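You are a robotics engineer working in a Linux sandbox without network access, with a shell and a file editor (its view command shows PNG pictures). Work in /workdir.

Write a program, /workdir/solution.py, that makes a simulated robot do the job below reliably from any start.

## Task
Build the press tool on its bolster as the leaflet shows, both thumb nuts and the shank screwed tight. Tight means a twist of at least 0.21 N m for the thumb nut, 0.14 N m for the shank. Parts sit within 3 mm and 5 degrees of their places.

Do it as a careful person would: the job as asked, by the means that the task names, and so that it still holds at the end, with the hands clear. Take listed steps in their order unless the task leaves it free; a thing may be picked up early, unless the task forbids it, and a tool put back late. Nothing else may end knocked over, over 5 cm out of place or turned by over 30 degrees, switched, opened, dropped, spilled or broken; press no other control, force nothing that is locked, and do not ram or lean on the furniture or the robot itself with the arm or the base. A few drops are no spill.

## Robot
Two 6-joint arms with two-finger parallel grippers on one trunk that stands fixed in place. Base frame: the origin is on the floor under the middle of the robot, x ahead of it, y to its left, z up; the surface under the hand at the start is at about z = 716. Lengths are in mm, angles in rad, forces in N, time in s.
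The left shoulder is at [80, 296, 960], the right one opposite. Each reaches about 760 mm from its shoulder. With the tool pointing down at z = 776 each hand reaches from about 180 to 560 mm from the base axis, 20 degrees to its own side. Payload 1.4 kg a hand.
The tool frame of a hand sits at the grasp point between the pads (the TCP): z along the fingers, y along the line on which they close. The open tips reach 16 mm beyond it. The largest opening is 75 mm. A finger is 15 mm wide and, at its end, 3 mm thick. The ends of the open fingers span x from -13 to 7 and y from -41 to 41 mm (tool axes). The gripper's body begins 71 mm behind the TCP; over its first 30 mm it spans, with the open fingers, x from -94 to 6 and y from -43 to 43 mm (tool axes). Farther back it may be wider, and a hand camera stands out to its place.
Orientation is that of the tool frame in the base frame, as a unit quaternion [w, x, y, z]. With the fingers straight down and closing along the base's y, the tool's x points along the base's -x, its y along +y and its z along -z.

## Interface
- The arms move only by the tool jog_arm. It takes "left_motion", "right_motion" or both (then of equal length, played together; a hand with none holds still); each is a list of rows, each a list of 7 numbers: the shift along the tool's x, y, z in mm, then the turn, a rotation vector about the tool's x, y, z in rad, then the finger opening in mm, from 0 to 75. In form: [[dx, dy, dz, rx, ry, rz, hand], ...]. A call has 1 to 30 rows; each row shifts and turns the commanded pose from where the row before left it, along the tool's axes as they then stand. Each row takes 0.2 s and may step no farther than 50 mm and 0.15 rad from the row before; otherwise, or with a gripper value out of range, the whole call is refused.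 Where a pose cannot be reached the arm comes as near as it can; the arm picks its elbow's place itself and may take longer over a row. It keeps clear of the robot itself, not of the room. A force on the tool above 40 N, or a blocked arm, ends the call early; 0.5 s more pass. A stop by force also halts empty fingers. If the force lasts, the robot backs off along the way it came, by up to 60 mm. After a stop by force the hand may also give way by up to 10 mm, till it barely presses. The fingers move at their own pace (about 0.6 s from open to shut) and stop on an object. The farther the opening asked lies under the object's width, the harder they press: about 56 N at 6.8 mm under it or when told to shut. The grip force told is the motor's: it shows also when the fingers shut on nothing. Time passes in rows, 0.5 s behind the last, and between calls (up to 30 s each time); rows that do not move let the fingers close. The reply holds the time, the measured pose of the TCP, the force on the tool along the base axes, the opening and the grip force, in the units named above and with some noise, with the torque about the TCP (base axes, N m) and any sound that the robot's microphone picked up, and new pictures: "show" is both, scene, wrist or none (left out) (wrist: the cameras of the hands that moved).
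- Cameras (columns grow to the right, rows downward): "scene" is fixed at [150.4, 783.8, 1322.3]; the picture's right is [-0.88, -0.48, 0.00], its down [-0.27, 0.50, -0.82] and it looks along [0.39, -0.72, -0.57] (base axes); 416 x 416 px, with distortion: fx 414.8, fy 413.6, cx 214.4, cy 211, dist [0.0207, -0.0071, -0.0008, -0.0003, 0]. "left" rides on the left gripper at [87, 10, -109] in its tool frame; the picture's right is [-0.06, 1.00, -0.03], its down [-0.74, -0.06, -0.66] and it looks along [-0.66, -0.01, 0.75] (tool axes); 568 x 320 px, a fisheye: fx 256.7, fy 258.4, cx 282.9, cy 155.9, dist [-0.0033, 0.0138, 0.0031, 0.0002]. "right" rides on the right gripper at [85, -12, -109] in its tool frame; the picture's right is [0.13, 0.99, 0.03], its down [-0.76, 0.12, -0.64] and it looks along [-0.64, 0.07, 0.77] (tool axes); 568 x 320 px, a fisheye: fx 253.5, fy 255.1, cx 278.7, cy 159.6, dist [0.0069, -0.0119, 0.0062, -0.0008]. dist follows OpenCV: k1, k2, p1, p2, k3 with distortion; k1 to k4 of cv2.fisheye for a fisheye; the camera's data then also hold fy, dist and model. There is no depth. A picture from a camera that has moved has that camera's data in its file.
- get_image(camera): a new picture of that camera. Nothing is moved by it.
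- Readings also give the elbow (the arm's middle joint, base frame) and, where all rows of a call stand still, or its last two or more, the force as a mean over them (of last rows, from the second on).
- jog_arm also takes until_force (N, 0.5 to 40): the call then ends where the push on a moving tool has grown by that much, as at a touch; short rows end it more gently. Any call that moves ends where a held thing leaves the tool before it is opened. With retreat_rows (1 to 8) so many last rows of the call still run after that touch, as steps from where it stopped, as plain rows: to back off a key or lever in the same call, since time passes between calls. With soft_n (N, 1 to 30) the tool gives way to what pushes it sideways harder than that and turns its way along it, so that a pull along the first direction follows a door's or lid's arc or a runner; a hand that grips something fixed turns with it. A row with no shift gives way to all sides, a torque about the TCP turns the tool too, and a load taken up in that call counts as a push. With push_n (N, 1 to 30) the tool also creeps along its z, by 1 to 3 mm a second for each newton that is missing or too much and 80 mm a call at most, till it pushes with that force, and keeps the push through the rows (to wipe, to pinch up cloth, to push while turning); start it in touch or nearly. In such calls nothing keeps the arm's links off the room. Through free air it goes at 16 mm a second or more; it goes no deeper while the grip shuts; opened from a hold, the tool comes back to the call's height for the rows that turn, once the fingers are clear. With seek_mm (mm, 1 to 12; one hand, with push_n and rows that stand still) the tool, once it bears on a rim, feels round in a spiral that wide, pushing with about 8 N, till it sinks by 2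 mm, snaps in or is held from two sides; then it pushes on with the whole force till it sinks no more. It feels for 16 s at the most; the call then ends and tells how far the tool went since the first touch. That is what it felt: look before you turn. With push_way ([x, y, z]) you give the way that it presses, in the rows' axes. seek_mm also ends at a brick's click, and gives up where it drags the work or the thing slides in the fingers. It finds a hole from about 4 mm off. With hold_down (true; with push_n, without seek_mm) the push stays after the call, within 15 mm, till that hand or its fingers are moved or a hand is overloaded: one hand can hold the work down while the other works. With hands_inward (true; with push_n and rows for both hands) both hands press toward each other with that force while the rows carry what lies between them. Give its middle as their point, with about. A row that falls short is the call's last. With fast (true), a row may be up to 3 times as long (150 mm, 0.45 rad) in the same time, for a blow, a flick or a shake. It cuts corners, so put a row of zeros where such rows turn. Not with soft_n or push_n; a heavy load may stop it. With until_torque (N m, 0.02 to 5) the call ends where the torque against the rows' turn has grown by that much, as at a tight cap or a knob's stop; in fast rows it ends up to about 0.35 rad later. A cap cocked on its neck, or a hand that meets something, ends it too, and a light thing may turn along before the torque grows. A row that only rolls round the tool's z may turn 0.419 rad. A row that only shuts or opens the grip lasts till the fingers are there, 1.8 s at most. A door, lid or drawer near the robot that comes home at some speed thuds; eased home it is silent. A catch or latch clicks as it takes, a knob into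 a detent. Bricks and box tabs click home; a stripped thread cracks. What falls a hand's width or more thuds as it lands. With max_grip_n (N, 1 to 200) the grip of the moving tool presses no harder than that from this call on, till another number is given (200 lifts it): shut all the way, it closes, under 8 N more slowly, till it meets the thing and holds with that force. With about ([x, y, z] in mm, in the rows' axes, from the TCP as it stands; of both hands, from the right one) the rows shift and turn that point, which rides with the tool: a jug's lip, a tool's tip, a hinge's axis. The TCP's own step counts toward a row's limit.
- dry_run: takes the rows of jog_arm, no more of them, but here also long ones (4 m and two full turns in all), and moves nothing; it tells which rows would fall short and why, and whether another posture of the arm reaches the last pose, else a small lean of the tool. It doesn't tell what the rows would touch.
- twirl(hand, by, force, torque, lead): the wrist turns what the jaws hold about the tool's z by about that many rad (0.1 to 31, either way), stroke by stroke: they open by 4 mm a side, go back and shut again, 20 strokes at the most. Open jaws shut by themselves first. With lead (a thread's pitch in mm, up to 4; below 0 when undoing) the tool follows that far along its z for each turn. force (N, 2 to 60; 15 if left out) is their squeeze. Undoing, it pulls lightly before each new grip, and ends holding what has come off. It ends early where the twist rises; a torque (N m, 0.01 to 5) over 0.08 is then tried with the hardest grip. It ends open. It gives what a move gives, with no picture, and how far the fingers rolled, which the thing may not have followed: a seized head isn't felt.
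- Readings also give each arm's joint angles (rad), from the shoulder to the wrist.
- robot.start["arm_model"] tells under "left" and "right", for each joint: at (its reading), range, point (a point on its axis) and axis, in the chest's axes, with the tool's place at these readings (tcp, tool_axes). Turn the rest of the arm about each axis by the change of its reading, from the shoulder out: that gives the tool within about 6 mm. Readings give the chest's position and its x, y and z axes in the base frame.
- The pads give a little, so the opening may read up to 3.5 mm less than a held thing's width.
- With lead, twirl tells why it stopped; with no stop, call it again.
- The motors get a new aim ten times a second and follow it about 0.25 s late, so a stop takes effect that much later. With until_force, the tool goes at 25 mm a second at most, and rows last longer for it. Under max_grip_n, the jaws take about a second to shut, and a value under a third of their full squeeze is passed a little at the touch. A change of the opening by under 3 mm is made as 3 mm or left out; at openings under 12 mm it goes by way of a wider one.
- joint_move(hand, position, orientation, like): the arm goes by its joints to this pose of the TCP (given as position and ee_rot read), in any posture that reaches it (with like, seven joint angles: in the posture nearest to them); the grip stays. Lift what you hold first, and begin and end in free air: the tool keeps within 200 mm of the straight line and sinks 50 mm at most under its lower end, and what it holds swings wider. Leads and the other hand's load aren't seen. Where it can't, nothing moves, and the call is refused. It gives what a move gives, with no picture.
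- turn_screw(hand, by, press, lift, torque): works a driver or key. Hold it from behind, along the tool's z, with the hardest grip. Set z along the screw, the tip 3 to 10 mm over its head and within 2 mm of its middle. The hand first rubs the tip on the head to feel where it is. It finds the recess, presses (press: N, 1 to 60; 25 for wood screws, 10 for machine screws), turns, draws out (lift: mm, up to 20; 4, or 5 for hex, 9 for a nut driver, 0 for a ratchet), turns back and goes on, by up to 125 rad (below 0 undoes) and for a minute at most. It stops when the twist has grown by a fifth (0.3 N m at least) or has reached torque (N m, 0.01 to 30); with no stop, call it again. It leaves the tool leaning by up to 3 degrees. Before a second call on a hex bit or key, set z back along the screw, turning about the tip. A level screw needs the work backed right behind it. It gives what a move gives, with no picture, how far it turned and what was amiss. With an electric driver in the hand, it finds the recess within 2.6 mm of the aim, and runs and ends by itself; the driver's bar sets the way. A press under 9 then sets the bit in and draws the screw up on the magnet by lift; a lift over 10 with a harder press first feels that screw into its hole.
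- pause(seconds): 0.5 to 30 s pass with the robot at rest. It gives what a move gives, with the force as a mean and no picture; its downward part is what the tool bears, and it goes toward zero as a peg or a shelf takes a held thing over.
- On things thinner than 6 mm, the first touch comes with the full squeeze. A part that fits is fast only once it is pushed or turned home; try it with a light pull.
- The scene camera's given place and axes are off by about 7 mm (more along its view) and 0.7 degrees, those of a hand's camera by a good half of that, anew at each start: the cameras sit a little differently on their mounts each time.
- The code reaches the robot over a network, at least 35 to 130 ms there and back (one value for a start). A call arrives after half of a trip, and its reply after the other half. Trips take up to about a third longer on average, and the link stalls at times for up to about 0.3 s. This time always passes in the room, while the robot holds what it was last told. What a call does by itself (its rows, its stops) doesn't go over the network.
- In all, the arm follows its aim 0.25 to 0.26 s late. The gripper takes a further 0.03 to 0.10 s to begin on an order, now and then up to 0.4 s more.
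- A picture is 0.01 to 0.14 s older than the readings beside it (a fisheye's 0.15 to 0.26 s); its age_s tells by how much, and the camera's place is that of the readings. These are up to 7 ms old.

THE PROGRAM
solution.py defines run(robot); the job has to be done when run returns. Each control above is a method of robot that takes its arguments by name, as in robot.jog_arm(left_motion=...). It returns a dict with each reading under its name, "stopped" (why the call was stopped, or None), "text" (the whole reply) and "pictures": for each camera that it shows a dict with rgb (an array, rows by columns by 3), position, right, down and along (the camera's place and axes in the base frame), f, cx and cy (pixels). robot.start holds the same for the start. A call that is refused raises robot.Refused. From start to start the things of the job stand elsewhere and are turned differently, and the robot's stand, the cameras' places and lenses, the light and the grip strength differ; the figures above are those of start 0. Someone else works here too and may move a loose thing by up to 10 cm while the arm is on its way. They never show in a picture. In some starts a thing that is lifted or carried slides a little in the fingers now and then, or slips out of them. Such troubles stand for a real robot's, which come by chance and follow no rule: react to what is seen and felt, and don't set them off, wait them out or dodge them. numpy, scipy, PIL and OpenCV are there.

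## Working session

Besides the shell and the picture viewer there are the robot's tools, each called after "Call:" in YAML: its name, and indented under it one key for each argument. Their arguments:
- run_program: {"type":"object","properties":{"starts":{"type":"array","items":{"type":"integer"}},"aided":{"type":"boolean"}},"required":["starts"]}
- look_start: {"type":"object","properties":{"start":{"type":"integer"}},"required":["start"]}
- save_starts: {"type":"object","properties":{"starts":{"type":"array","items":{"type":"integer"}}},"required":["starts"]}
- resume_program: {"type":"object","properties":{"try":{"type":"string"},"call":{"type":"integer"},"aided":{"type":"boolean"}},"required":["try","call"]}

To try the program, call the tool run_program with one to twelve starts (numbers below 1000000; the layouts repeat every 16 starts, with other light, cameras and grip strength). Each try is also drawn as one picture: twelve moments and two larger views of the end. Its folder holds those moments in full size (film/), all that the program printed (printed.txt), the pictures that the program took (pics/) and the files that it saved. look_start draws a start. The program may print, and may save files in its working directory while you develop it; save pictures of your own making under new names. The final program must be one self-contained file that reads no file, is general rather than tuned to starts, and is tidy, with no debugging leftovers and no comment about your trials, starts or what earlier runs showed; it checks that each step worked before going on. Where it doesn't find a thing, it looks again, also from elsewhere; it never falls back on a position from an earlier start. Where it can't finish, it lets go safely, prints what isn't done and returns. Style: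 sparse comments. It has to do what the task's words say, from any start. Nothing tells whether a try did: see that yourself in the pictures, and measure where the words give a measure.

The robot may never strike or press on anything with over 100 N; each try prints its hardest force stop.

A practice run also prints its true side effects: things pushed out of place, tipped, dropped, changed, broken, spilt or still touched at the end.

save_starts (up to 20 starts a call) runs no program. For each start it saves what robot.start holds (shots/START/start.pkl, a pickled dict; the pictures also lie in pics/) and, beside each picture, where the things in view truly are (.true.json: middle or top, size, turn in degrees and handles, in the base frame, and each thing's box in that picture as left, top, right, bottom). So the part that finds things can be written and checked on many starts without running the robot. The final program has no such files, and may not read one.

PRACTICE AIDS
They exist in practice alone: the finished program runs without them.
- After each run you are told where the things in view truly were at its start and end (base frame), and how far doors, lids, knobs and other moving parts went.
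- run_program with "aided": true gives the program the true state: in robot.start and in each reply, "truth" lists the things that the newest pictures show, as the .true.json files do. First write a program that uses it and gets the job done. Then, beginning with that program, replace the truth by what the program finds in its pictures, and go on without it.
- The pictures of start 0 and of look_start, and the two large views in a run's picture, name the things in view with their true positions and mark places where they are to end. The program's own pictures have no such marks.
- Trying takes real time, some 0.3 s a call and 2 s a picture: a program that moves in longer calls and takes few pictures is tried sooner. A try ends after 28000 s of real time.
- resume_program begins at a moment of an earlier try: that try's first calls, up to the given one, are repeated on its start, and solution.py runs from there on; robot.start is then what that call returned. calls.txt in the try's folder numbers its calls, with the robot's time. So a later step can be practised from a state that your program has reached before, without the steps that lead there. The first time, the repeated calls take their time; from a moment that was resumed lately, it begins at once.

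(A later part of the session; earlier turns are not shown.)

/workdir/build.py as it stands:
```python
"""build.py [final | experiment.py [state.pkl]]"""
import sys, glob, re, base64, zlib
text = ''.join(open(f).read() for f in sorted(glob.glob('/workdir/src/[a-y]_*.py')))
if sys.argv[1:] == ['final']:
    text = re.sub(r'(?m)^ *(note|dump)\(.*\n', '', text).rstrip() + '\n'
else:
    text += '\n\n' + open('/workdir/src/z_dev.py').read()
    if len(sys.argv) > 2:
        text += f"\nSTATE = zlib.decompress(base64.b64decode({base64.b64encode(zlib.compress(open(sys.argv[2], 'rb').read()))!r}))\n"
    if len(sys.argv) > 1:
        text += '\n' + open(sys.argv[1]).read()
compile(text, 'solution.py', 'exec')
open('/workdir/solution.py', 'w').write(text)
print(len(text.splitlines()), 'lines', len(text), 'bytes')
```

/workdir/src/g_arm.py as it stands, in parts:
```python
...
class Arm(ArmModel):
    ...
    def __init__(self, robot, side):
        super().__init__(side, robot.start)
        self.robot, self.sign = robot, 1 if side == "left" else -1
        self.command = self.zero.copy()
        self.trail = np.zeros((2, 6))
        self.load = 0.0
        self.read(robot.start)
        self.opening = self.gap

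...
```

```bash
cd /workdir && wc -l src/*; sed -i 's/self.opening = self.gap/self.opening = min(self.gap, 75)/' src/g_arm.py; grep -v cand runs/007_start7/log.txt | cut -c1-170 | head -90; tail -12 runs/007_start7/log.txt | cut -c1-600
```

```text
  123 src/a_geom.py
  167 src/b_view.py
  137 src/c_model.py
  162 src/d_calib.py
  166 src/e_parts.py
  161 src/f_bench.py
  114 src/g_arm.py
   90 src/h_plan.py
   85 src/z_dev.py
 1205 total
[27 33] bad 9 [-0.5  1.2  0.4  1.5  1.6  0.2]
[35 43] mount True
[62 78] bad 9 [-0.5  1.2  0.4  1.5  1.6  0.2]
[70 88] mount True
[71 93] 1.02 []
[71 93] PLAN dowel left 0.13 0.00
[71 93] route 0 26.00
[74 125] look hover 12 [-0.   0.1  0.1 -0.2  0.2 -0.6]
[74 125] fit [ 0.2  1.2 -0.  -0.   0.   0.  -0. ] 0.72
[74 125] reach 0 [6.7 4.  0.2] [ -3.5 -10.6   7.5]
[75 127]   need [ -7.7  10.7 -25.4   1.5   1.3  -1.8] left [ -4.1   6.8 -18.2  -0.7   0.6   0.5] [-1  1 -1  0  0  0]
[75 127] reach 1 [4.8 1.5 1.4] [ -2.8 -10.7   4.7]
[76 129]   need [ -4.1   6.8 -18.2   0.9   1.9  -1.2] left [-1.5 -5.4 23.4 -5.5 -0.4 -0.2] [-1  1 -1  0  0  0]
[76 129] reach 2 [-3.7  3.1 -3.4] [ 6.8 11.8  0.8]
[77 131]   need [-1.5 -5.4 23.4 -4.6  1.6 -1.4] left [-1.3 -7.4 10.9  0.5  0.4  0.7] [ 0 -1  1  0  0  0]
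[77 131] reach 3 [-0.2  2.3  1.1] [ 1.6 -1.3  2.8]
[78 132] reach 0 [3.2 1.  4.1] [ -3.5 -12.2   2.4]
[79 134]   need [-2.7 -8.8 -3.1 -2.5  1.7 -1.2] left [-4.7 -3.8 -2.6  8.1  0.4 -0.1] [-1 -1 -1 -1  0  0]
[79 134] reach 1 [0.8 3.7 2.8] [2.5 0.8 5.4]
[80 136]   need [-4.7 -3.8 -2.6  8.1  2.1 -1.3] left [ -3.6   6.4 -24.5  12.4  -0.8   0.4] [-1 -1 -1  1  0  0]
[80 136] reach 2 [3.8 1.3 3.1] [-1.3 -5.4  4.3]
[81 138]   need [ -3.6   6.4 -24.5  12.4   1.3  -0.9] left [  0.7   7.  -14.6   7.6   0.1   0. ] [-1  1 -1  1  0  0]
[81 138] reach 3 [ 1.1 -0.9  0.2] [ 1.4 -0.3 -2.1]
[82 140]   need [  0.7   7.  -14.6   7.6   1.4  -0.9] left [ 0.8 -7.9 10.  -5.3  0.6 -0.5] [ 0  1 -1  1  0  0]
[82 140] reach 4 [-0.4 -0.6  1.6] [ 0.3 -4.1 -3.6]
[83 142]   need [ 1.6 -7.9 10.  -5.3  1.9 -1.4] left [  0.6  -1.1 -20.9   4.1  -0.2   0.4] [ 1 -1  1 -1  0  0]
[83 142] reach 5 [ 5.1 -2.5  6.1] [ -6.1 -17.6  -2. ]
[84 144]   need [  0.6  -1.1 -20.9   4.1   1.7  -1. ] left [  0.7 -12.8  26.1 -12.2   0.6  -0.2] [ 0 -1 -1  1  0  0]
[84 144] reach 6 [-2.3  0.5  0.1] [ 2.3 -0.5 -3. ]
[85 145] gap 8.50 59.80 [ 1.8 -0.3 -0.4  0.   0.   0. ]
[86 145] look grip 10 [-0.1  0.3  0.1 -0.2 -0.1 -0.3]
[86 145] fit [-0.4 -0.4  0.   0.5 -0.3  0.   0. ] 0.29
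[86 145] grip y [-1.5 -1.5]
[87 147] route 25 26.00
[88 152] reach 0 [ 3.9 -4.7 -4.6] [-10.4 -19.8   7.6]
[89 154]   need [  2.5  -4.9  20.7 -39.4   2.6   9.6] left [  1.4  10.2 -27.9   6.6  -0.2  -3.4] [ 1 -1  1 -1  0  1]
[89 154] reach 1 [ 3.6 -3.1  1.6] [ -4.5 -10.3  -6.4]
[90 156]   need [  1.4  10.2 -27.9   6.6   2.4  -3.4] left [  1.7   9.2 -19.    6.4  -1.2   0.5] [ 0  1 -1  1  0  0]
[90 156] reach 2 [ 0.8 -2.5  0. ] [-0.9 -3.1 -6.7]
[91 158]   need [  3.1   9.2 -19.    6.4   1.3  -2.8] left [  8.1  11.9 -17.1   3.3   1.3   1.6] [ 1  1 -1  1  0  0]
[91 158] reach 3 [-1.6 -5.  -2. ] [  1.5  -2.9 -12.7]
[92 159]   need [  8.1  11.9 -17.1   3.3   2.6  -1.2] left [ -2.  -21.9  20.4 -11.   -1.1  -0.9] [ 1  1 -1  1  0  0]
[92 159] reach 4 [2.2 0.5 5.8] [ -7.2 -11.9   0.4]
[93 161]   need [ -2.  -21.9  20.4 -11.    1.5  -2.2] left [  2.9 -12.6   4.9  -8.4   1.1   0.2] [-1 -1  1 -1  0  0]
[93 161] reach 5 [ 2.  -3.3  4.8] [ -7.9 -15.5  -6.5]
[94 163]   need [  2.9 -12.6   4.9  -8.4   2.5  -1.9] left [-1.2 -4.6 -0.2 -3.2  0.7  0.1] [ 1 -1  1 -1  0  0]
[94 163] reach 6 [2.5 0.  2.1] [-2.3 -8.8 -0.4]
[95 163] look over 8 [ 0.3  0.7  0.1  0.9 -0.3  1.5]
[95 163] inhand [ 0.   0.1  0.  -0.2  2.  -0.   0. ] 0.48
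[95 163] grip y [-1.4 -1.5]
[95 163] bolster [ 0.2  0.1 -0.   0.   0.  -0.8 -0. ] 0.85
[95 163] reach 0 [ 2.4 -0.7  0. ] [ -3.5 -10.5  -3.5]
[96 165]   need [  0.4  -4.8   8.4 -13.8   3.3  -3.4] left [-0.1  0.2 -0.7  0.5  0.7 -1.1] [ 0 -1  1 -1  1  0]
[96 165] reach 1 [-0.   0.2  0.1] [ 0.7 -0.5 -5.2]
[97 167] PECK 0 [0. 0. 0.] [-0.1 -1.2 -3.1 -5.5 -0.3  5.7] [ 7.6 -6.   3.3]
[98 169] DOWN [-0.2 -1.5 -3.4 -5.7  0.7  5.5] [ 2.2 -2.1  7.5]
[99 170] PUSH 3 [-1.1 -2.  -3.5 -4.1  0.6  2. ] [-0.2  0.2  1.8] [-1.3 18.1  7.8 -6.1  8.5 -0.1]
[100 171] PUSH 6 [-0.3 -1.6 -3.6 -6.   1.2  3.9] [ 3.3 -1.9  5.1] [ 1.3 31.9 17.2 -7.5 22.1 -0.6]
[101 172] PUSH 10 [-0.9 -1.3 -5.3 -4.2  3.4  4.9] [-10.9   7.9   7.4] [  0.2  53.1  27.3 -12.8  35.9  -2.8]
[102 173] PUSH 15 [-0.5 -2.1 -8.3 -5.7  2.6  4.5] [ 3.9 -4.  13.5] [ -0.2  80.2  41.5 -14.8  55.7  -2.8]
[103 175] PUSH 20 [ -0.7  -2.  -17.7  -4.9   4.3   3.6] [ 1.5 -2.1 15.2] [ -0.2 103.4  44.2  -7.5  74.7  -2.8]
[105 177] open [ -1.4  -1.9 -16.7  -3.    3.2   2. ]
[107 179] look after 8 [ 0.6  0.4 -0.9  0.3  0.8  1.6]
[107 179] PLAN dowel left 0.60 0.49
[107 179] route 25 26.00
[109 186] look hover 5 [-1.2  0.9  0.4  1.2  2.5  1.6]
[109 186] fit [-0.5 -0.5 -0.   0.  -0.   0.  -0. ] 0.60
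[109 186] reach 0 [ 7.2 -0.1  1.8] [  5.5 -33.3   9.1]
[110 188]   need [  0.3  -1.5  -7.3 -17.2  13.7   9.9] left [-0.6  1.2 -3.   0.6  0.9  0.9] [ 0  0 -1 -1  1  0]
[110 188] reach 1 [1.4 0.  0.9] [-1.2 -7.8 10.2]
[111 189] reach 0 [ 3.3 -0.7  2.9] [ -4.8 -17.1   4.3]
[112 191]   need [-0.5 -9.6  0.9 -9.2  0.9  3.6] left [-0.3  6.1 -0.7 -1.8 -0.4  0.2] [ 0 -1  0 -1  0  0]
[112 191] reach 1 [-0.4  0.7 -3.1] [1.5 2.7 4.2]
[113 193]   need [-0.8  6.1  0.2 -1.8  0.5  3.8] left [ 1.1 -5.5  0.1 -0.4  0.6  0.6] [0 1 0 0 0 0]
[113 193] reach 2 [ 1.5 -0.8  2.7] [-2.  -9.7  2.9]
[114 195]   need [ 0.3 -5.5  0.3 -2.2  1.1  4.3] left [-1.8 -3.1 -0.6 -1.8  0.2 -1.2] [ 0 -1  0 -1  0  0]
[114 195] reach 3 [1.5 0.8 1.7] [-1.1 -6.8  4.7]
[115 197]   need [-1.5 -3.1 -0.2 -1.8  1.2  3.1] left [  0.4  18.9 -10.7   1.1  -0.5  -0.3] [-1 -1  0  0  0  0]
[115 197] reach 4 [ 0.4 -0.3 -6.8] [3.  6.3 1.8]
[116 199]   need [  0.4  18.9 -10.9  -0.7   0.7   2.9] left [ 0.1 -5.4  4.8 -1.5 -0.3  0.7] [ 0  1 -1  0  0  0]
[116 199] reach 5 [ 0.1 -0.3  1.5] [-1.1 -4.7  2.6]
[117 200]   need [ 0.5 -5.4  4.8 -2.3  0.5  3.6] left [ 0.1 -4.2 -4.3 -0.5  0.1  0.8] [ 0 -1  1 -1  0  0]
[117 200] reach 6 [ 2.4 -1.1  3.2] [ -3.2 -11.2   3.1]
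[118 202] gap 8.60 60.10 [-1.8  0.9 -3.4  0.   0.  -0. ]
[119 202] look grip 2 [ 0.5  1.   0.7  0.9 -1.7  0.3]
[119 202] fit [-0.3  0.5  0.  -0.2  1.  -0.   0. ] 0.62
[119 202] grip y [-0.1  0.1]
[120 204] route 50 20.79
[121 209] reach 0 [ 6.2 -8.4  1.3] [-30.1 -28.4 -19.7]
[122 211]   need [ -0.4  -4.5  12.  -49.1  -8.  -13.3] left [ 1.1 -6.2  5.6 -1.7 -2.5 -2.7] [ 0 -1  1 -1 -1 -1]
[223 382] look after 10 [ 0.4 -0.4  0.2 -1.3 -0.7  0.8]
[223 382] JM [ -0.4   0.8 -14.   16.9  -0.5   0.1]
[224 382] !! dry_run None ['left hand would fall short: row 1 (row 1: joint 4 at its end (1 is at the shoulder); short by 856.0 mm and 0.0 rad; no clear posture reaches the last pose from here)']
[224 382] goal [445.1   8.5 883.6]
[225 383] [446.0, 2.0, 893.3] (array([-12.4,   9.4,  -2.8]), array([-60., -60.,  90.]))
[225 383] goal [436.    2.  903.3]
[226 384] [435.5, 7.2, 885.3] (array([ 13.8, -11. ,   0.7]), array([ 90.,  60., -90.]))
[226 384] goal [445.5   7.2 895.3]
[227 385] [446.6, 1.4, 900.2] (array([-12.4,   9.5,  -4.1]), array([-100., -200.,   70.]))
[227 385] goal [436.6   1.5 910.2]
[228 385] [436.0, 6.8, 892.6] (array([ 13.8, -11.1,   2.2]), array([ 50.,  80., -80.]))
[228 385] END wall 456.99
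```

```bash
cd /workdir && ls && wc -l src/* exp/* && cat build.py
```

```text
build.py
exp
pics
runs
shots
solution.py
src
start0
truths.txt
      123 src/a_geom.py
      167 src/b_view.py
      137 src/c_model.py
      162 src/d_calib.py
      166 src/e_parts.py
      161 src/f_bench.py
      114 src/g_arm.py
       90 src/h_plan.py
       85 src/z_dev.py
    26416 exp/005_start0.ba
    77198 exp/005_start7.ba
       17 exp/a1.py
       91 exp/ba.py
       42 exp/base0.py
       74 exp/base1.py
        0 exp/cache
       89 exp/dims.py
       79 exp/e1.py
   368952 exp/fing.pkl
       17 exp/fing.py
       45 exp/fing2.py
       32 exp/fit.py
       47 exp/fit2.py
       33 exp/kin.py
       16 exp/mont.py
       12 exp/o1
       12 exp/o2
       54 exp/off.py
        4 exp/par.sh
        6 exp/t1.py
       14 exp/t10.py
       18 exp/t11.py
       17 exp/t12.py
       12 exp/t13.py
       33 exp/t2.py
       18 exp/t3.py
        6 exp/t4.py
       25 exp/t5.py
        9 exp/t6.py
       21 exp/t7.py
       25 exp/t8.py
       16 exp/t9.py
       36 exp/vis.py
   474691 totalwc: exp/cache: Is a directory
```

```bash
cd /workdir && cat src/a_geom.py src/b_view.py src/c_model.py
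```

```text
"""Builds the press tool on its bolster with two soft arms and their hand cameras.

Lengths are in mm. The world frame is the base frame with the bench top at z = 0.
Knots in the bench top calibrate the arms; parts are found by fitting their outlines.
"""
import itertools
from collections import namedtuple
from functools import cached_property, partial

import cv2
import numpy as np
from scipy import ndimage, sparse
from scipy.sparse.csgraph import connected_components
from scipy.spatial import ConvexHull, cKDTree

X, Y, Z = np.eye(3)


class Trouble(Exception):
    """A step did not work out."""


# ---------------------------------------------------------------- geometry

def norm(v):
    return np.sqrt((np.asarray(v) ** 2).sum(-1))


def unit(v):
    return v / (norm(v)[..., None] + 1e-12)


def cross(a, b):
    return a[..., [1, 2, 0]] * b[..., [2, 0, 1]] - a[..., [2, 0, 1]] * b[..., [1, 2, 0]]


def wrap(angle, period=2 * np.pi):
    return (angle + period / 2) % period - period / 2


def rot(v):
    return cv2.Rodrigues(np.array(v, float))[0]


def rotvec(R):
    return cv2.Rodrigues(np.array(R[:3, :3], float))[0].ravel()


def quat_matrix(q):
    v = np.array(q[1:], float)
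    return rot(unit(v) * 2 * np.arctan2(norm(v), q[0]))


def frame(p=(0, 0, 0), R=np.eye(3)):
    T = np.eye(4)
    T[:3, :3], T[:3, 3] = R, p
    return T


def inv(T):
    return frame(-T[:3, :3].T @ T[:3, 3], T[:3, :3].T)


def carry(T, points):
    return np.asarray(points, float) @ T[:3, :3].T + T[:3, 3]


def nudged(T, shift=(0, 0, 0), turn=(0, 0, 0), about=None):
    """T turned about a point (its origin by default) and shifted, in world axes."""
    R = rot(turn)
    about = T[:3, 3] if about is None else about
    return frame(about + R @ (T[:3, 3] - about) + shift, R @ T[:3, :3])


def offset(A, B):
    """The shift and turn that nudge A onto B."""
    return np.concatenate([B[:3, 3] - A[:3, 3], rotvec(B[:3, :3] @ A[:3, :3].T)])


def heading(v):
    return np.arctan2(v[1], v[0])


def spokes(count, start=0.0):
    a = start + np.arange(count) * 2 * np.pi / count
    return np.stack([np.cos(a), np.sin(a), 0 * a], 1)


def segment(a, b, step):
    """Points along a line, and its direction at each."""
    a, b = np.array(a, float), np.array(b, float)
    n = max(1, int(round(norm(b - a) / step)))
    return a + np.outer((np.arange(n) + 0.5) / n, b - a), np.tile(unit(b - a), (n, 1))


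def corners(xs, ys, zs):
    return np.array(list(itertools.product(xs, ys, zs)), float)


class Solid:
    """A convex body."""

    def __init__(self, points, planes=None):
        self.points = np.asarray(points, float)
        self.planes = np.unique(ConvexHull(self.points).equations.round(6), axis=0) if planes is None else planes
        self.centre = (self.points.max(0) + self.points.min(0)) / 2
        self.radius = norm(self.points - self.centre).max()

    def at(self, T):
        normals = self.planes[:, :3] @ T[:3, :3].T
        return Solid(carry(T, self.points), np.column_stack([normals, self.planes[:, 3] - normals @ T[:3, 3]]))

    def distance(self, points):
        return (points @ self.planes[:, :3].T + self.planes[:, 3]).max(-1)

    def hides(self, eye, points, grow=0.0):
        """Which of the points lie behind or in the body as seen from eye."""
        room = grow - self.planes[:, :3] @ eye - self.planes[:, 3]
        rate = (points - eye) @ self.planes[:, :3].T + 1e-9
        t = room / rate
        return np.where(rate < 0, t, 0).max(-1) < np.where(rate > 0, t, 1).min(-1).clip(None, 1)


# ---------------------------------------------------------------- pictures

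def blur(image, sigma):
    return cv2.GaussianBlur(image, (0, 0), sigma)


class View:
    """A fisheye picture with the camera's pose T and the solids that block its sight."""

    def __init__(self, picture, T, blockers=(), white=1.0):
        self.rgb = (np.asarray(picture["rgb"]) / white).astype(np.float32)
        self.focal = np.array([picture["f"], picture["fy"]])
        self.middle = np.array([picture["cx"], picture["cy"]])
        self.lens = np.array(picture["dist"])[3::-1]
        self.T = T
        self.blockers = list(blockers)

    @property
    def eye(self):
        return self.T[:3, 3]

    def stretch(self, angle):
        return 1 + angle ** 2 * np.polyval(self.lens, angle ** 2)

    def pixels(self, points):
        p = (points - self.eye) @ self.T[:3, :3]
        r = norm(p[..., :2]) + 1e-9
        angle = np.arctan2(r, p[..., 2]).clip(0, 1.4)
        return p[..., :2] * (angle * self.stretch(angle) / r)[..., None] * self.focal + self.middle

    def on_level(self, pixels, z=0.0):
        p = (pixels - self.middle) / self.focal
        angle = norm(p)
        for _ in range(8):
            angle = norm(p) / self.stretch(angle)
        rays = np.concatenate([unit(p) * np.sin(angle)[..., None], np.cos(angle)[..., None]], -1) @ self.T[:3, :3].T
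        return self.eye + rays * ((z - self.eye[2]) / rays[..., 2])[..., None]

    def inside(self, pixels, margin=3):
        size = np.array(self.rgb.shape[1::-1])
        framed = ((pixels > margin) & (pixels < size - 1 - margin)).all(-1)
        return framed & (norm(pixels - self.middle) < size[0] / 2 - 10 - margin)

    def sees(self, points, others=()):
        seen = self.inside(self.pixels(points))
        rays = unit(points - self.eye)
        for solids, grow in ((self.blockers, 1.2), (others, 0.0)):
            if solids and seen.any():
                ways, radii = np.array([s.centre for s in solids]) - self.eye, np.array([s.radius for s in solids])
                near = (ways ** 2).sum(1) - (rays @ ways.T) ** 2 < (radii + 2) ** 2
                for k in np.flatnonzero(near[seen].any(0)):
                    seen &= ~solids[k].hides(self.eye, points, grow)
        return seen

    def sample(self, pixels, image=None):
        pixels = np.asarray(pixels, np.float32)
        return cv2.remap(self.rgb if image is None else image, pixels[..., 0], pixels[..., 1],
                         cv2.INTER_CUBIC, borderMode=cv2.BORDER_REPLICATE)

    @cached_property
    def open_pixels(self):
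        """1 where the picture shows the room rather than the hand or the lens's rim."""
        rows, cols = np.indices(self.rgb.shape[:2])
        mask = self.inside(np.dstack([cols, rows]), 1).astype(np.uint8)
        steps = np.linspace(0, 1, 5)[:, None, None, None]
        for solid in self.blockers:
            points = (solid.points[:, None] * steps + solid.points * (1 - steps)).reshape(-1, 3)
            cv2.fillConvexPoly(mask, cv2.convexHull(self.pixels(points).round().astype(np.int32)), 0)
        return cv2.erode(mask, np.ones((7, 7))).astype(np.float32)

    @cached_property
    def colours(self):
        hue, purity, light = cv2.split(cv2.cvtColor(blur(self.rgb, 0.8) + 3, cv2.COLOR_RGB2HSV))
        wood = (hue > 12) & (hue < 65) & (purity > 0.16) & (light > 30)
        light = light / np.median(np.append(light[wood], 120))
        usual = cv2.blur(purity * wood, (61, 61)) / (cv2.blur(wood.astype(np.float32), (61, 61)) + 1e-3)
        return {"wood": wood,
                "gold": wood & (purity > usual + 0.1),
                "grey": (purity < 0.15) & (light > 0.45),
                "black": (purity < 0.25) & (light < 0.55),
                "red": ((hue < 18) | (hue > 345)) & (purity > 0.6),
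                "blue": (abs(hue - 220) < 25) & (purity > 0.45),
                "green": (abs(hue - 135) < 40) & (purity > 0.28)}

    @cached_property
    def grain(self):
        """Edge strength from 0 to 1, as a vector at twice the angle of the edge's normal."""
        smooth, light = blur(self.rgb, 0.7), 8 * (norm(blur(self.rgb, 2)) + 30)[..., None]
        across, down = cv2.Sobel(smooth, -1, 1, 0) / light, cv2.Sobel(smooth, -1, 0, 1) / light
        doubled = np.dstack([(across ** 2 - down ** 2).sum(-1), 2 * (across * down).sum(-1)])
        return blur(doubled / (norm(doubled) + 0.04 ** 2)[..., None], 0.8)

    def shows(self, colour, pixels):
        return self.sample(pixels, self.colours[colour].astype(np.float32))

    def agreement(self, points, tangents, shifts):
        """How well an outline follows the picture's edges, summed over its points, for each shift."""
        across, down = self.normals(points, tangents)[1].T
        doubled = np.column_stack([across ** 2 - down ** 2, 2 * across * down])
        return (self.sample(self.pixels(points + shifts[:, None]), self.grain) * doubled).sum((1, 2))

    def plan(self, corner, shape, z=0.0, step=1.0):
        """The picture laid onto a level grid (rows along x), and where that is valid."""
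        coarse = np.indices((shape[0] // 4, shape[1] // 4)) * 4 + 1.5
        points = np.dstack([corner[0] + coarse[0] * step, corner[1] + coarse[1] * step, 0 * coarse[0] + z])
        pixels = cv2.resize(self.pixels(points).astype(np.float32), shape[::-1], interpolation=cv2.INTER_LINEAR)
        laid = self.sample(pixels, np.dstack([self.rgb, self.open_pixels]))
        return laid[..., :3].clip(0, 255), laid[..., 3] > 0.9

    def normals(self, points, tangents):
        pixels = self.pixels(points)
        along = unit(self.pixels(points + 0.1 * tangents) - pixels)
        return pixels, along[..., ::-1] * [1, -1]

    def contrast(self, pixels, normals, reach):
        """Relative colour change across the outline, every half pixel within reach of it."""
        steps = np.arange(-int(2 * reach) - 2, int(2 * reach) + 3) / 2
        line = pixels[:, None] + steps[:, None] * normals[:, None]
        aside = 0.6 * normals[:, None, ::-1] * [1, -1]
        colour = (self.sample(line + aside) + self.sample(line - aside)) / 2
        change = norm(colour[:, 4:] + colour[:, 3:-1] - colour[:, 1:-3] - colour[:, :-4]) / 1.5
        return steps[2:-2], change / (norm(colour).mean(1, keepdims=True) + 30)

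    def edges(self, pixels, normals, reach):
        """How far along each normal the likeliest edge lies, and how far to trust it."""
        steps, change = self.contrast(pixels, normals, reach + 0.5)
        before, here, after = change[:, :-2], change[:, 1:-1], change[:, 2:]
        merit = np.sqrt(here) * ((here >= before) & (here > after)) * np.exp(-0.7 * (steps[1:-1] / reach) ** 2)
        best = np.arange(len(pixels)), merit.argmax(1)
        bend = np.maximum(2 * here[best] - before[best] - after[best], 1e-6)
        where = steps[1:-1][best[1]] + (0.25 * (after[best] - before[best]) / bend).clip(-0.5, 0.5)
        return where, ((here[best] - 0.04) / 0.16).clip(0, 1) * (merit[best] > 0)


def fit_outlines(outlines, spread, reaches=(4, 3, 2, 1.5, 1.5)):
    """Fits parameters of zero mean and the given spread to the edges in pictures.

    outlines(x) lists (view, points, tangents, points as a function of x) for what is in sight at x.
    Returns x, its covariance and the share of the outline that lies on edges.
    """
    spread = np.array(spread, float)
    x = np.zeros(len(spread))
    prior = np.diag(spread ** -2)
    information, share = prior, 0.0
    for reach in reaches:
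        slopes, misses, trusts = [], [], []
        for view, points, tangents, model in outlines(x):
            if len(points):
                pixels, normals = view.normals(points, tangents)
                miss, trust = view.edges(pixels, normals, reach)
                moved = view.pixels(np.array([model(x + d) for d in np.diag(spread * 1e-3)]))
                slopes.append(((moved - pixels) * normals).sum(-1).T / (spread * 1e-3))
                misses.append(miss)
                trusts.append(trust)
        if not slopes:
            return x, np.linalg.inv(prior), 0.0
        J, miss, trust = np.vstack(slopes), np.concatenate(misses), np.concatenate(trusts)
        step = 0 * x
        for width in np.linspace(reach, 0.3 * reach, 5):
            weight = 2 * trust / (1 + ((miss - J @ step) / width) ** 2) ** 2
            information = (J.T * weight) @ J + prior
            step = np.linalg.solve(information, (J.T * weight) @ miss - prior @ x)
        x = x + step
        share = np.mean(np.minimum(2 * trust, 1) * (abs(miss - J @ step) < 0.8))
    return x, np.linalg.inv(information), share


# ---------------------------------------------------------------- the arm's model

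JOINTS = [0, 1, 3, 4, 5, 6]
MIDWAY = np.array([0, 0.5, 1.5, 1.1, 1.57, 0])
FRICTION = np.array([7, 28, 17, 13, 14, 14]) * 1e-3  # how far a joint trails its command
BENCH_HEIGHT = 720.0
TIP = 15.5

# Rows: joint offset, give under weight, give under drive, gear error, slack, base pose, flange pose, stretch.
ERROR_MEAN = 1e-3 * np.array([[0, 10, 0, 0, 0, 0], [0, 0, 1.8, 6.7, 2.8, 0], [-3.3, -1.8, -1.3, -1.2, -2.3, -2.6],
                              [0, 12, 7, 4, 3.5, -2], [0, 0, 0, 2, 2.1, 0], [0, 0, -3e3, 0, -17, 0],
                              [0, 0, 0, 1.4, -2.9, 0], [-7, 0, 0, 0, 0, 0]])
ERROR_SPREAD = 1e-3 * np.array([[25, 20, 20, 50, 35, 50], [0.1, 1.5, 2.5, 3, 2.5, 0.1], [0.7] * 6, [3, 8, 8, 6, 5, 2],
                                [0.1, 0.1, 0.1, 1, 1, 0.1], [10e3, 8e3, 12e3, 10, 10, 1],
                                [3e3, 3e3, 5e3, 8, 8, 8], [16, 2, 2, 3, 4, 2]])

# A finger's outline as its camera sees it, with y counted from the pad.
FINGER_OUTLINE = np.array([[-40.8, 0, -34.3], [-8.3, 0, 14.5], [4.8, 0, 15.1], [7.3, 1.85, 12.0],
                           [7.3, 6.6, -14.8], [6.9, 19.2, -44.0], [8.5, 22.8, -57.3]])
FINGER = [[(x, y, TIP) for x in (-8.5, 6) for y in (0, 2.5)] + [(x, y, -15) for x in (-28, 7) for y in (0, 7)],
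          [(x, y, -15) for x in (-28, 7) for y in (0, 7)]
          + [(7, 20, -44), (-48, 14, -44), *corners((-62, 8), (0, 23), (-58, -71))],
          corners((-94, -60), (0, 12), (-58, -71))]
FINGERS = {side: [Solid(np.array(points) * [1, side, 1]) for points in FINGER] for side in (1, -1)}


def camera_pose(picture):
    return frame(picture["position"], rot(rotvec(np.array([picture[k] for k in ("right", "down", "along")]).T)))


class ArmModel:
    """Where the tool is read to be, and where it truly is, for given motor angles."""

    def __init__(self, side, start):
        given = start["arm_model"][side]
        chest = np.array(start["chest position"]) - BENCH_HEIGHT * Z
        self.side = side
        self.zero = np.array(given["at"])[JOINTS]
        self.limits = np.array(given["range"])[JOINTS].T
        self.pivots = np.array(given["point"])[JOINTS] + chest
        self.axes = unit(np.array(given["axis"])[JOINTS])
        self.home = frame(given["tcp"] + chest, rot(rotvec(np.array(given["tool_axes"]).T)))
        self.mount = inv(self.home) @ frame(-BENCH_HEIGHT * Z) @ camera_pose(start["pictures"][side])
        self.base = self.pivots[0] * [1, 1, 0]
        self.error = ERROR_MEAN.copy()
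        self.error_cov = np.diag(ERROR_SPREAD.ravel() ** 2)
        self.bias = np.zeros(6)
        self.white = np.ones(3)
        eye = self.mount[:3, 3]
        self.housing = [Solid(corners((-94, 10), (-43, 43), (-66, -101))),
                        Solid(corners((-90, -10), (-34, 34), (-101, -200)))]
        self.camera = [Solid(corners((-14, 14), (-14, 14), (-28, 0))).at(self.mount),
                       Solid(corners((-12, eye[0] + 8), (eye[1] - 8, eye[1] + 8), (eye[2] - 22, eye[2] - 3)))]

    def chain(self, q):
        """The tool's pose as read, its Jacobian and the joints' places."""
        R, t = np.eye(3), np.zeros(3)
        axes, pivots = np.empty((2, 6, 3))
        for i, (axis, pivot, angle) in enumerate(zip(self.axes, self.pivots, q - self.zero)):
            axes[i], pivots[i] = R @ axis, R @ pivot + t
            R = R @ rot(axis * angle)
            t = pivots[i] - R @ pivot
        T = frame(t, R) @ self.home
        return T, np.vstack([cross(axes, T[:3, 3] - pivots).T, axes.T]), pivots

    def error_terms(self, q, lead):
        T, J, pivots = self.chain(q)
        centres = np.vstack([(pivots[1:4] + pivots[2:5]) / 2, pivots[5] + 30 * T[:3, 2]])
        borne = np.array([1.5, 1.0, 0.5, 1.1]) * (np.array([1, 2, 3, 5]) >= np.arange(6)[:, None])
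        levers = borne @ centres - borne.sum(1)[:, None] * pivots
        weight = 9.81e-3 * (cross(levers, -Z) * J[3:].T).sum(1)
        return np.array([np.ones(6), weight, 2 * np.arcsinh(lead / FRICTION / 2), q - MIDWAY, np.tanh(10 * weight)])

    def true_pose(self, q, lead=0.0, slopes=False):
        """The tool's true pose; lead is how far the joints' commands are ahead of them."""
        terms = self.error_terms(q, lead)
        T, J, pivots = self.chain(q + (self.error[:5] * terms).sum(0))
        base, flange, stretch = self.error[5:]
        by_stretch = np.kron(np.eye(6, 3), (T[:3, 3] - self.base - 300 * X)[:2])
        T = nudged(T, base[:3] + by_stretch[:3] @ stretch, base[3:], pivots[0]) @ frame(flange[:3], rot(flange[3:]))
        if not slopes:
            return nudged(T, self.bias[:3], self.bias[3:])
        by_base = np.eye(6)
        by_base[:3, 3:] = cross(np.eye(3), T[:3, 3] - pivots[0]).T
        return T, np.hstack([*(J * term for term in terms), by_base, np.kron(np.eye(2), T[:3, :3]), by_stretch])

    def solve(self, T, seed=None, lead=0.0):
        """Motor angles that truly put the tool at T, or None."""
        if seed is None:
            seed = np.array([self.axes[0, 2] * heading(T[:3, 3] - self.base), 0.8, 1.3, 1.0, 1.57, 0])
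            seed[5] = -self.axes[5] @ self.home[:3, 2] * wrap(heading(-T[:3, 0]) - heading(T[:3, 3] - self.base))
        q, aim = np.array(seed, float), T
        for _ in range(4):
            for _ in range(12):
                now, J, _ = self.chain(q)
                scale = np.array([1, 1, 1, 250, 250, 250])
                miss, J = offset(now, aim) * scale, J * scale[:, None]
                if norm(miss) < 0.02:
                    break
                q += np.linalg.solve(J.T @ J + 4 * np.eye(6), J.T @ miss).clip(-0.5, 0.5)
                q[2] = max(q[2], 0.3)
            else:
                return None
            true = self.true_pose(q, lead)
            if norm(offset(true, T) * scale) < 0.1:
                break
            aim = T @ inv(true) @ now
        return q

    def leeway(self, q):
        """How far the nearest joint is from its limit, or the elbow from straight."""
        return -1.0 if q is None else min((q - self.limits[0]).min(), (self.limits[1] - q).min(), q[2] - 0.42)

    def hand(self, gap):
        return [solid.at(frame(side * gap / 2 * Y)) for side in (1, -1) for solid in FINGERS[side]] + self.housing

    def fit_mount(self, pictures):
        """Corrects the camera's place and colour cast by the fingers in (picture, opening) pairs."""
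        def outline(gap, x):
            ends = [(FINGER_OUTLINE + (gap + 0.6 + x[6]) / 2 * Y) * [1, side, 1] for side in (1, -1)]
            lines = [segment(a, b, 2.2) for e in ends for a, b in list(zip(e, e[1:]))[0 if gap > 30 else 2:]]
            points, tangents = (np.vstack(column) for column in zip(*lines))
            return carry(nudged(np.eye(4), x[:3], x[3:6], self.mount[:3, 3]), points), tangents

        views = [(View(picture, self.mount), gap) for picture, gap in pictures]
        x, _, share = fit_outlines(
            lambda x: [(view, *outline(gap, x), lambda y, gap=gap: outline(gap, y)[0]) for view, gap in views],
            [4, 3, 4, 0.005, 0.005, 0.005, 0.3], (14, 10, 7, 5, 3, 2, 2, 1.5))
        if share > 0.55:
            self.mount = inv(nudged(np.eye(4), x[:3], x[3:6], self.mount[:3, 3])) @ self.mount
        face = corners([7], (-12, -9, 9, 12), (-40, -45, -50))
        grey = np.median([view.sample(view.pixels(face + np.sign(face) * gap / 2 * Y)[None])
                          for view, gap in ((View(p, self.mount), gap) for p, gap in pictures)], (1, 2)).sum(0)
        self.white = grey / grey.mean()
        return share > 0.55
```

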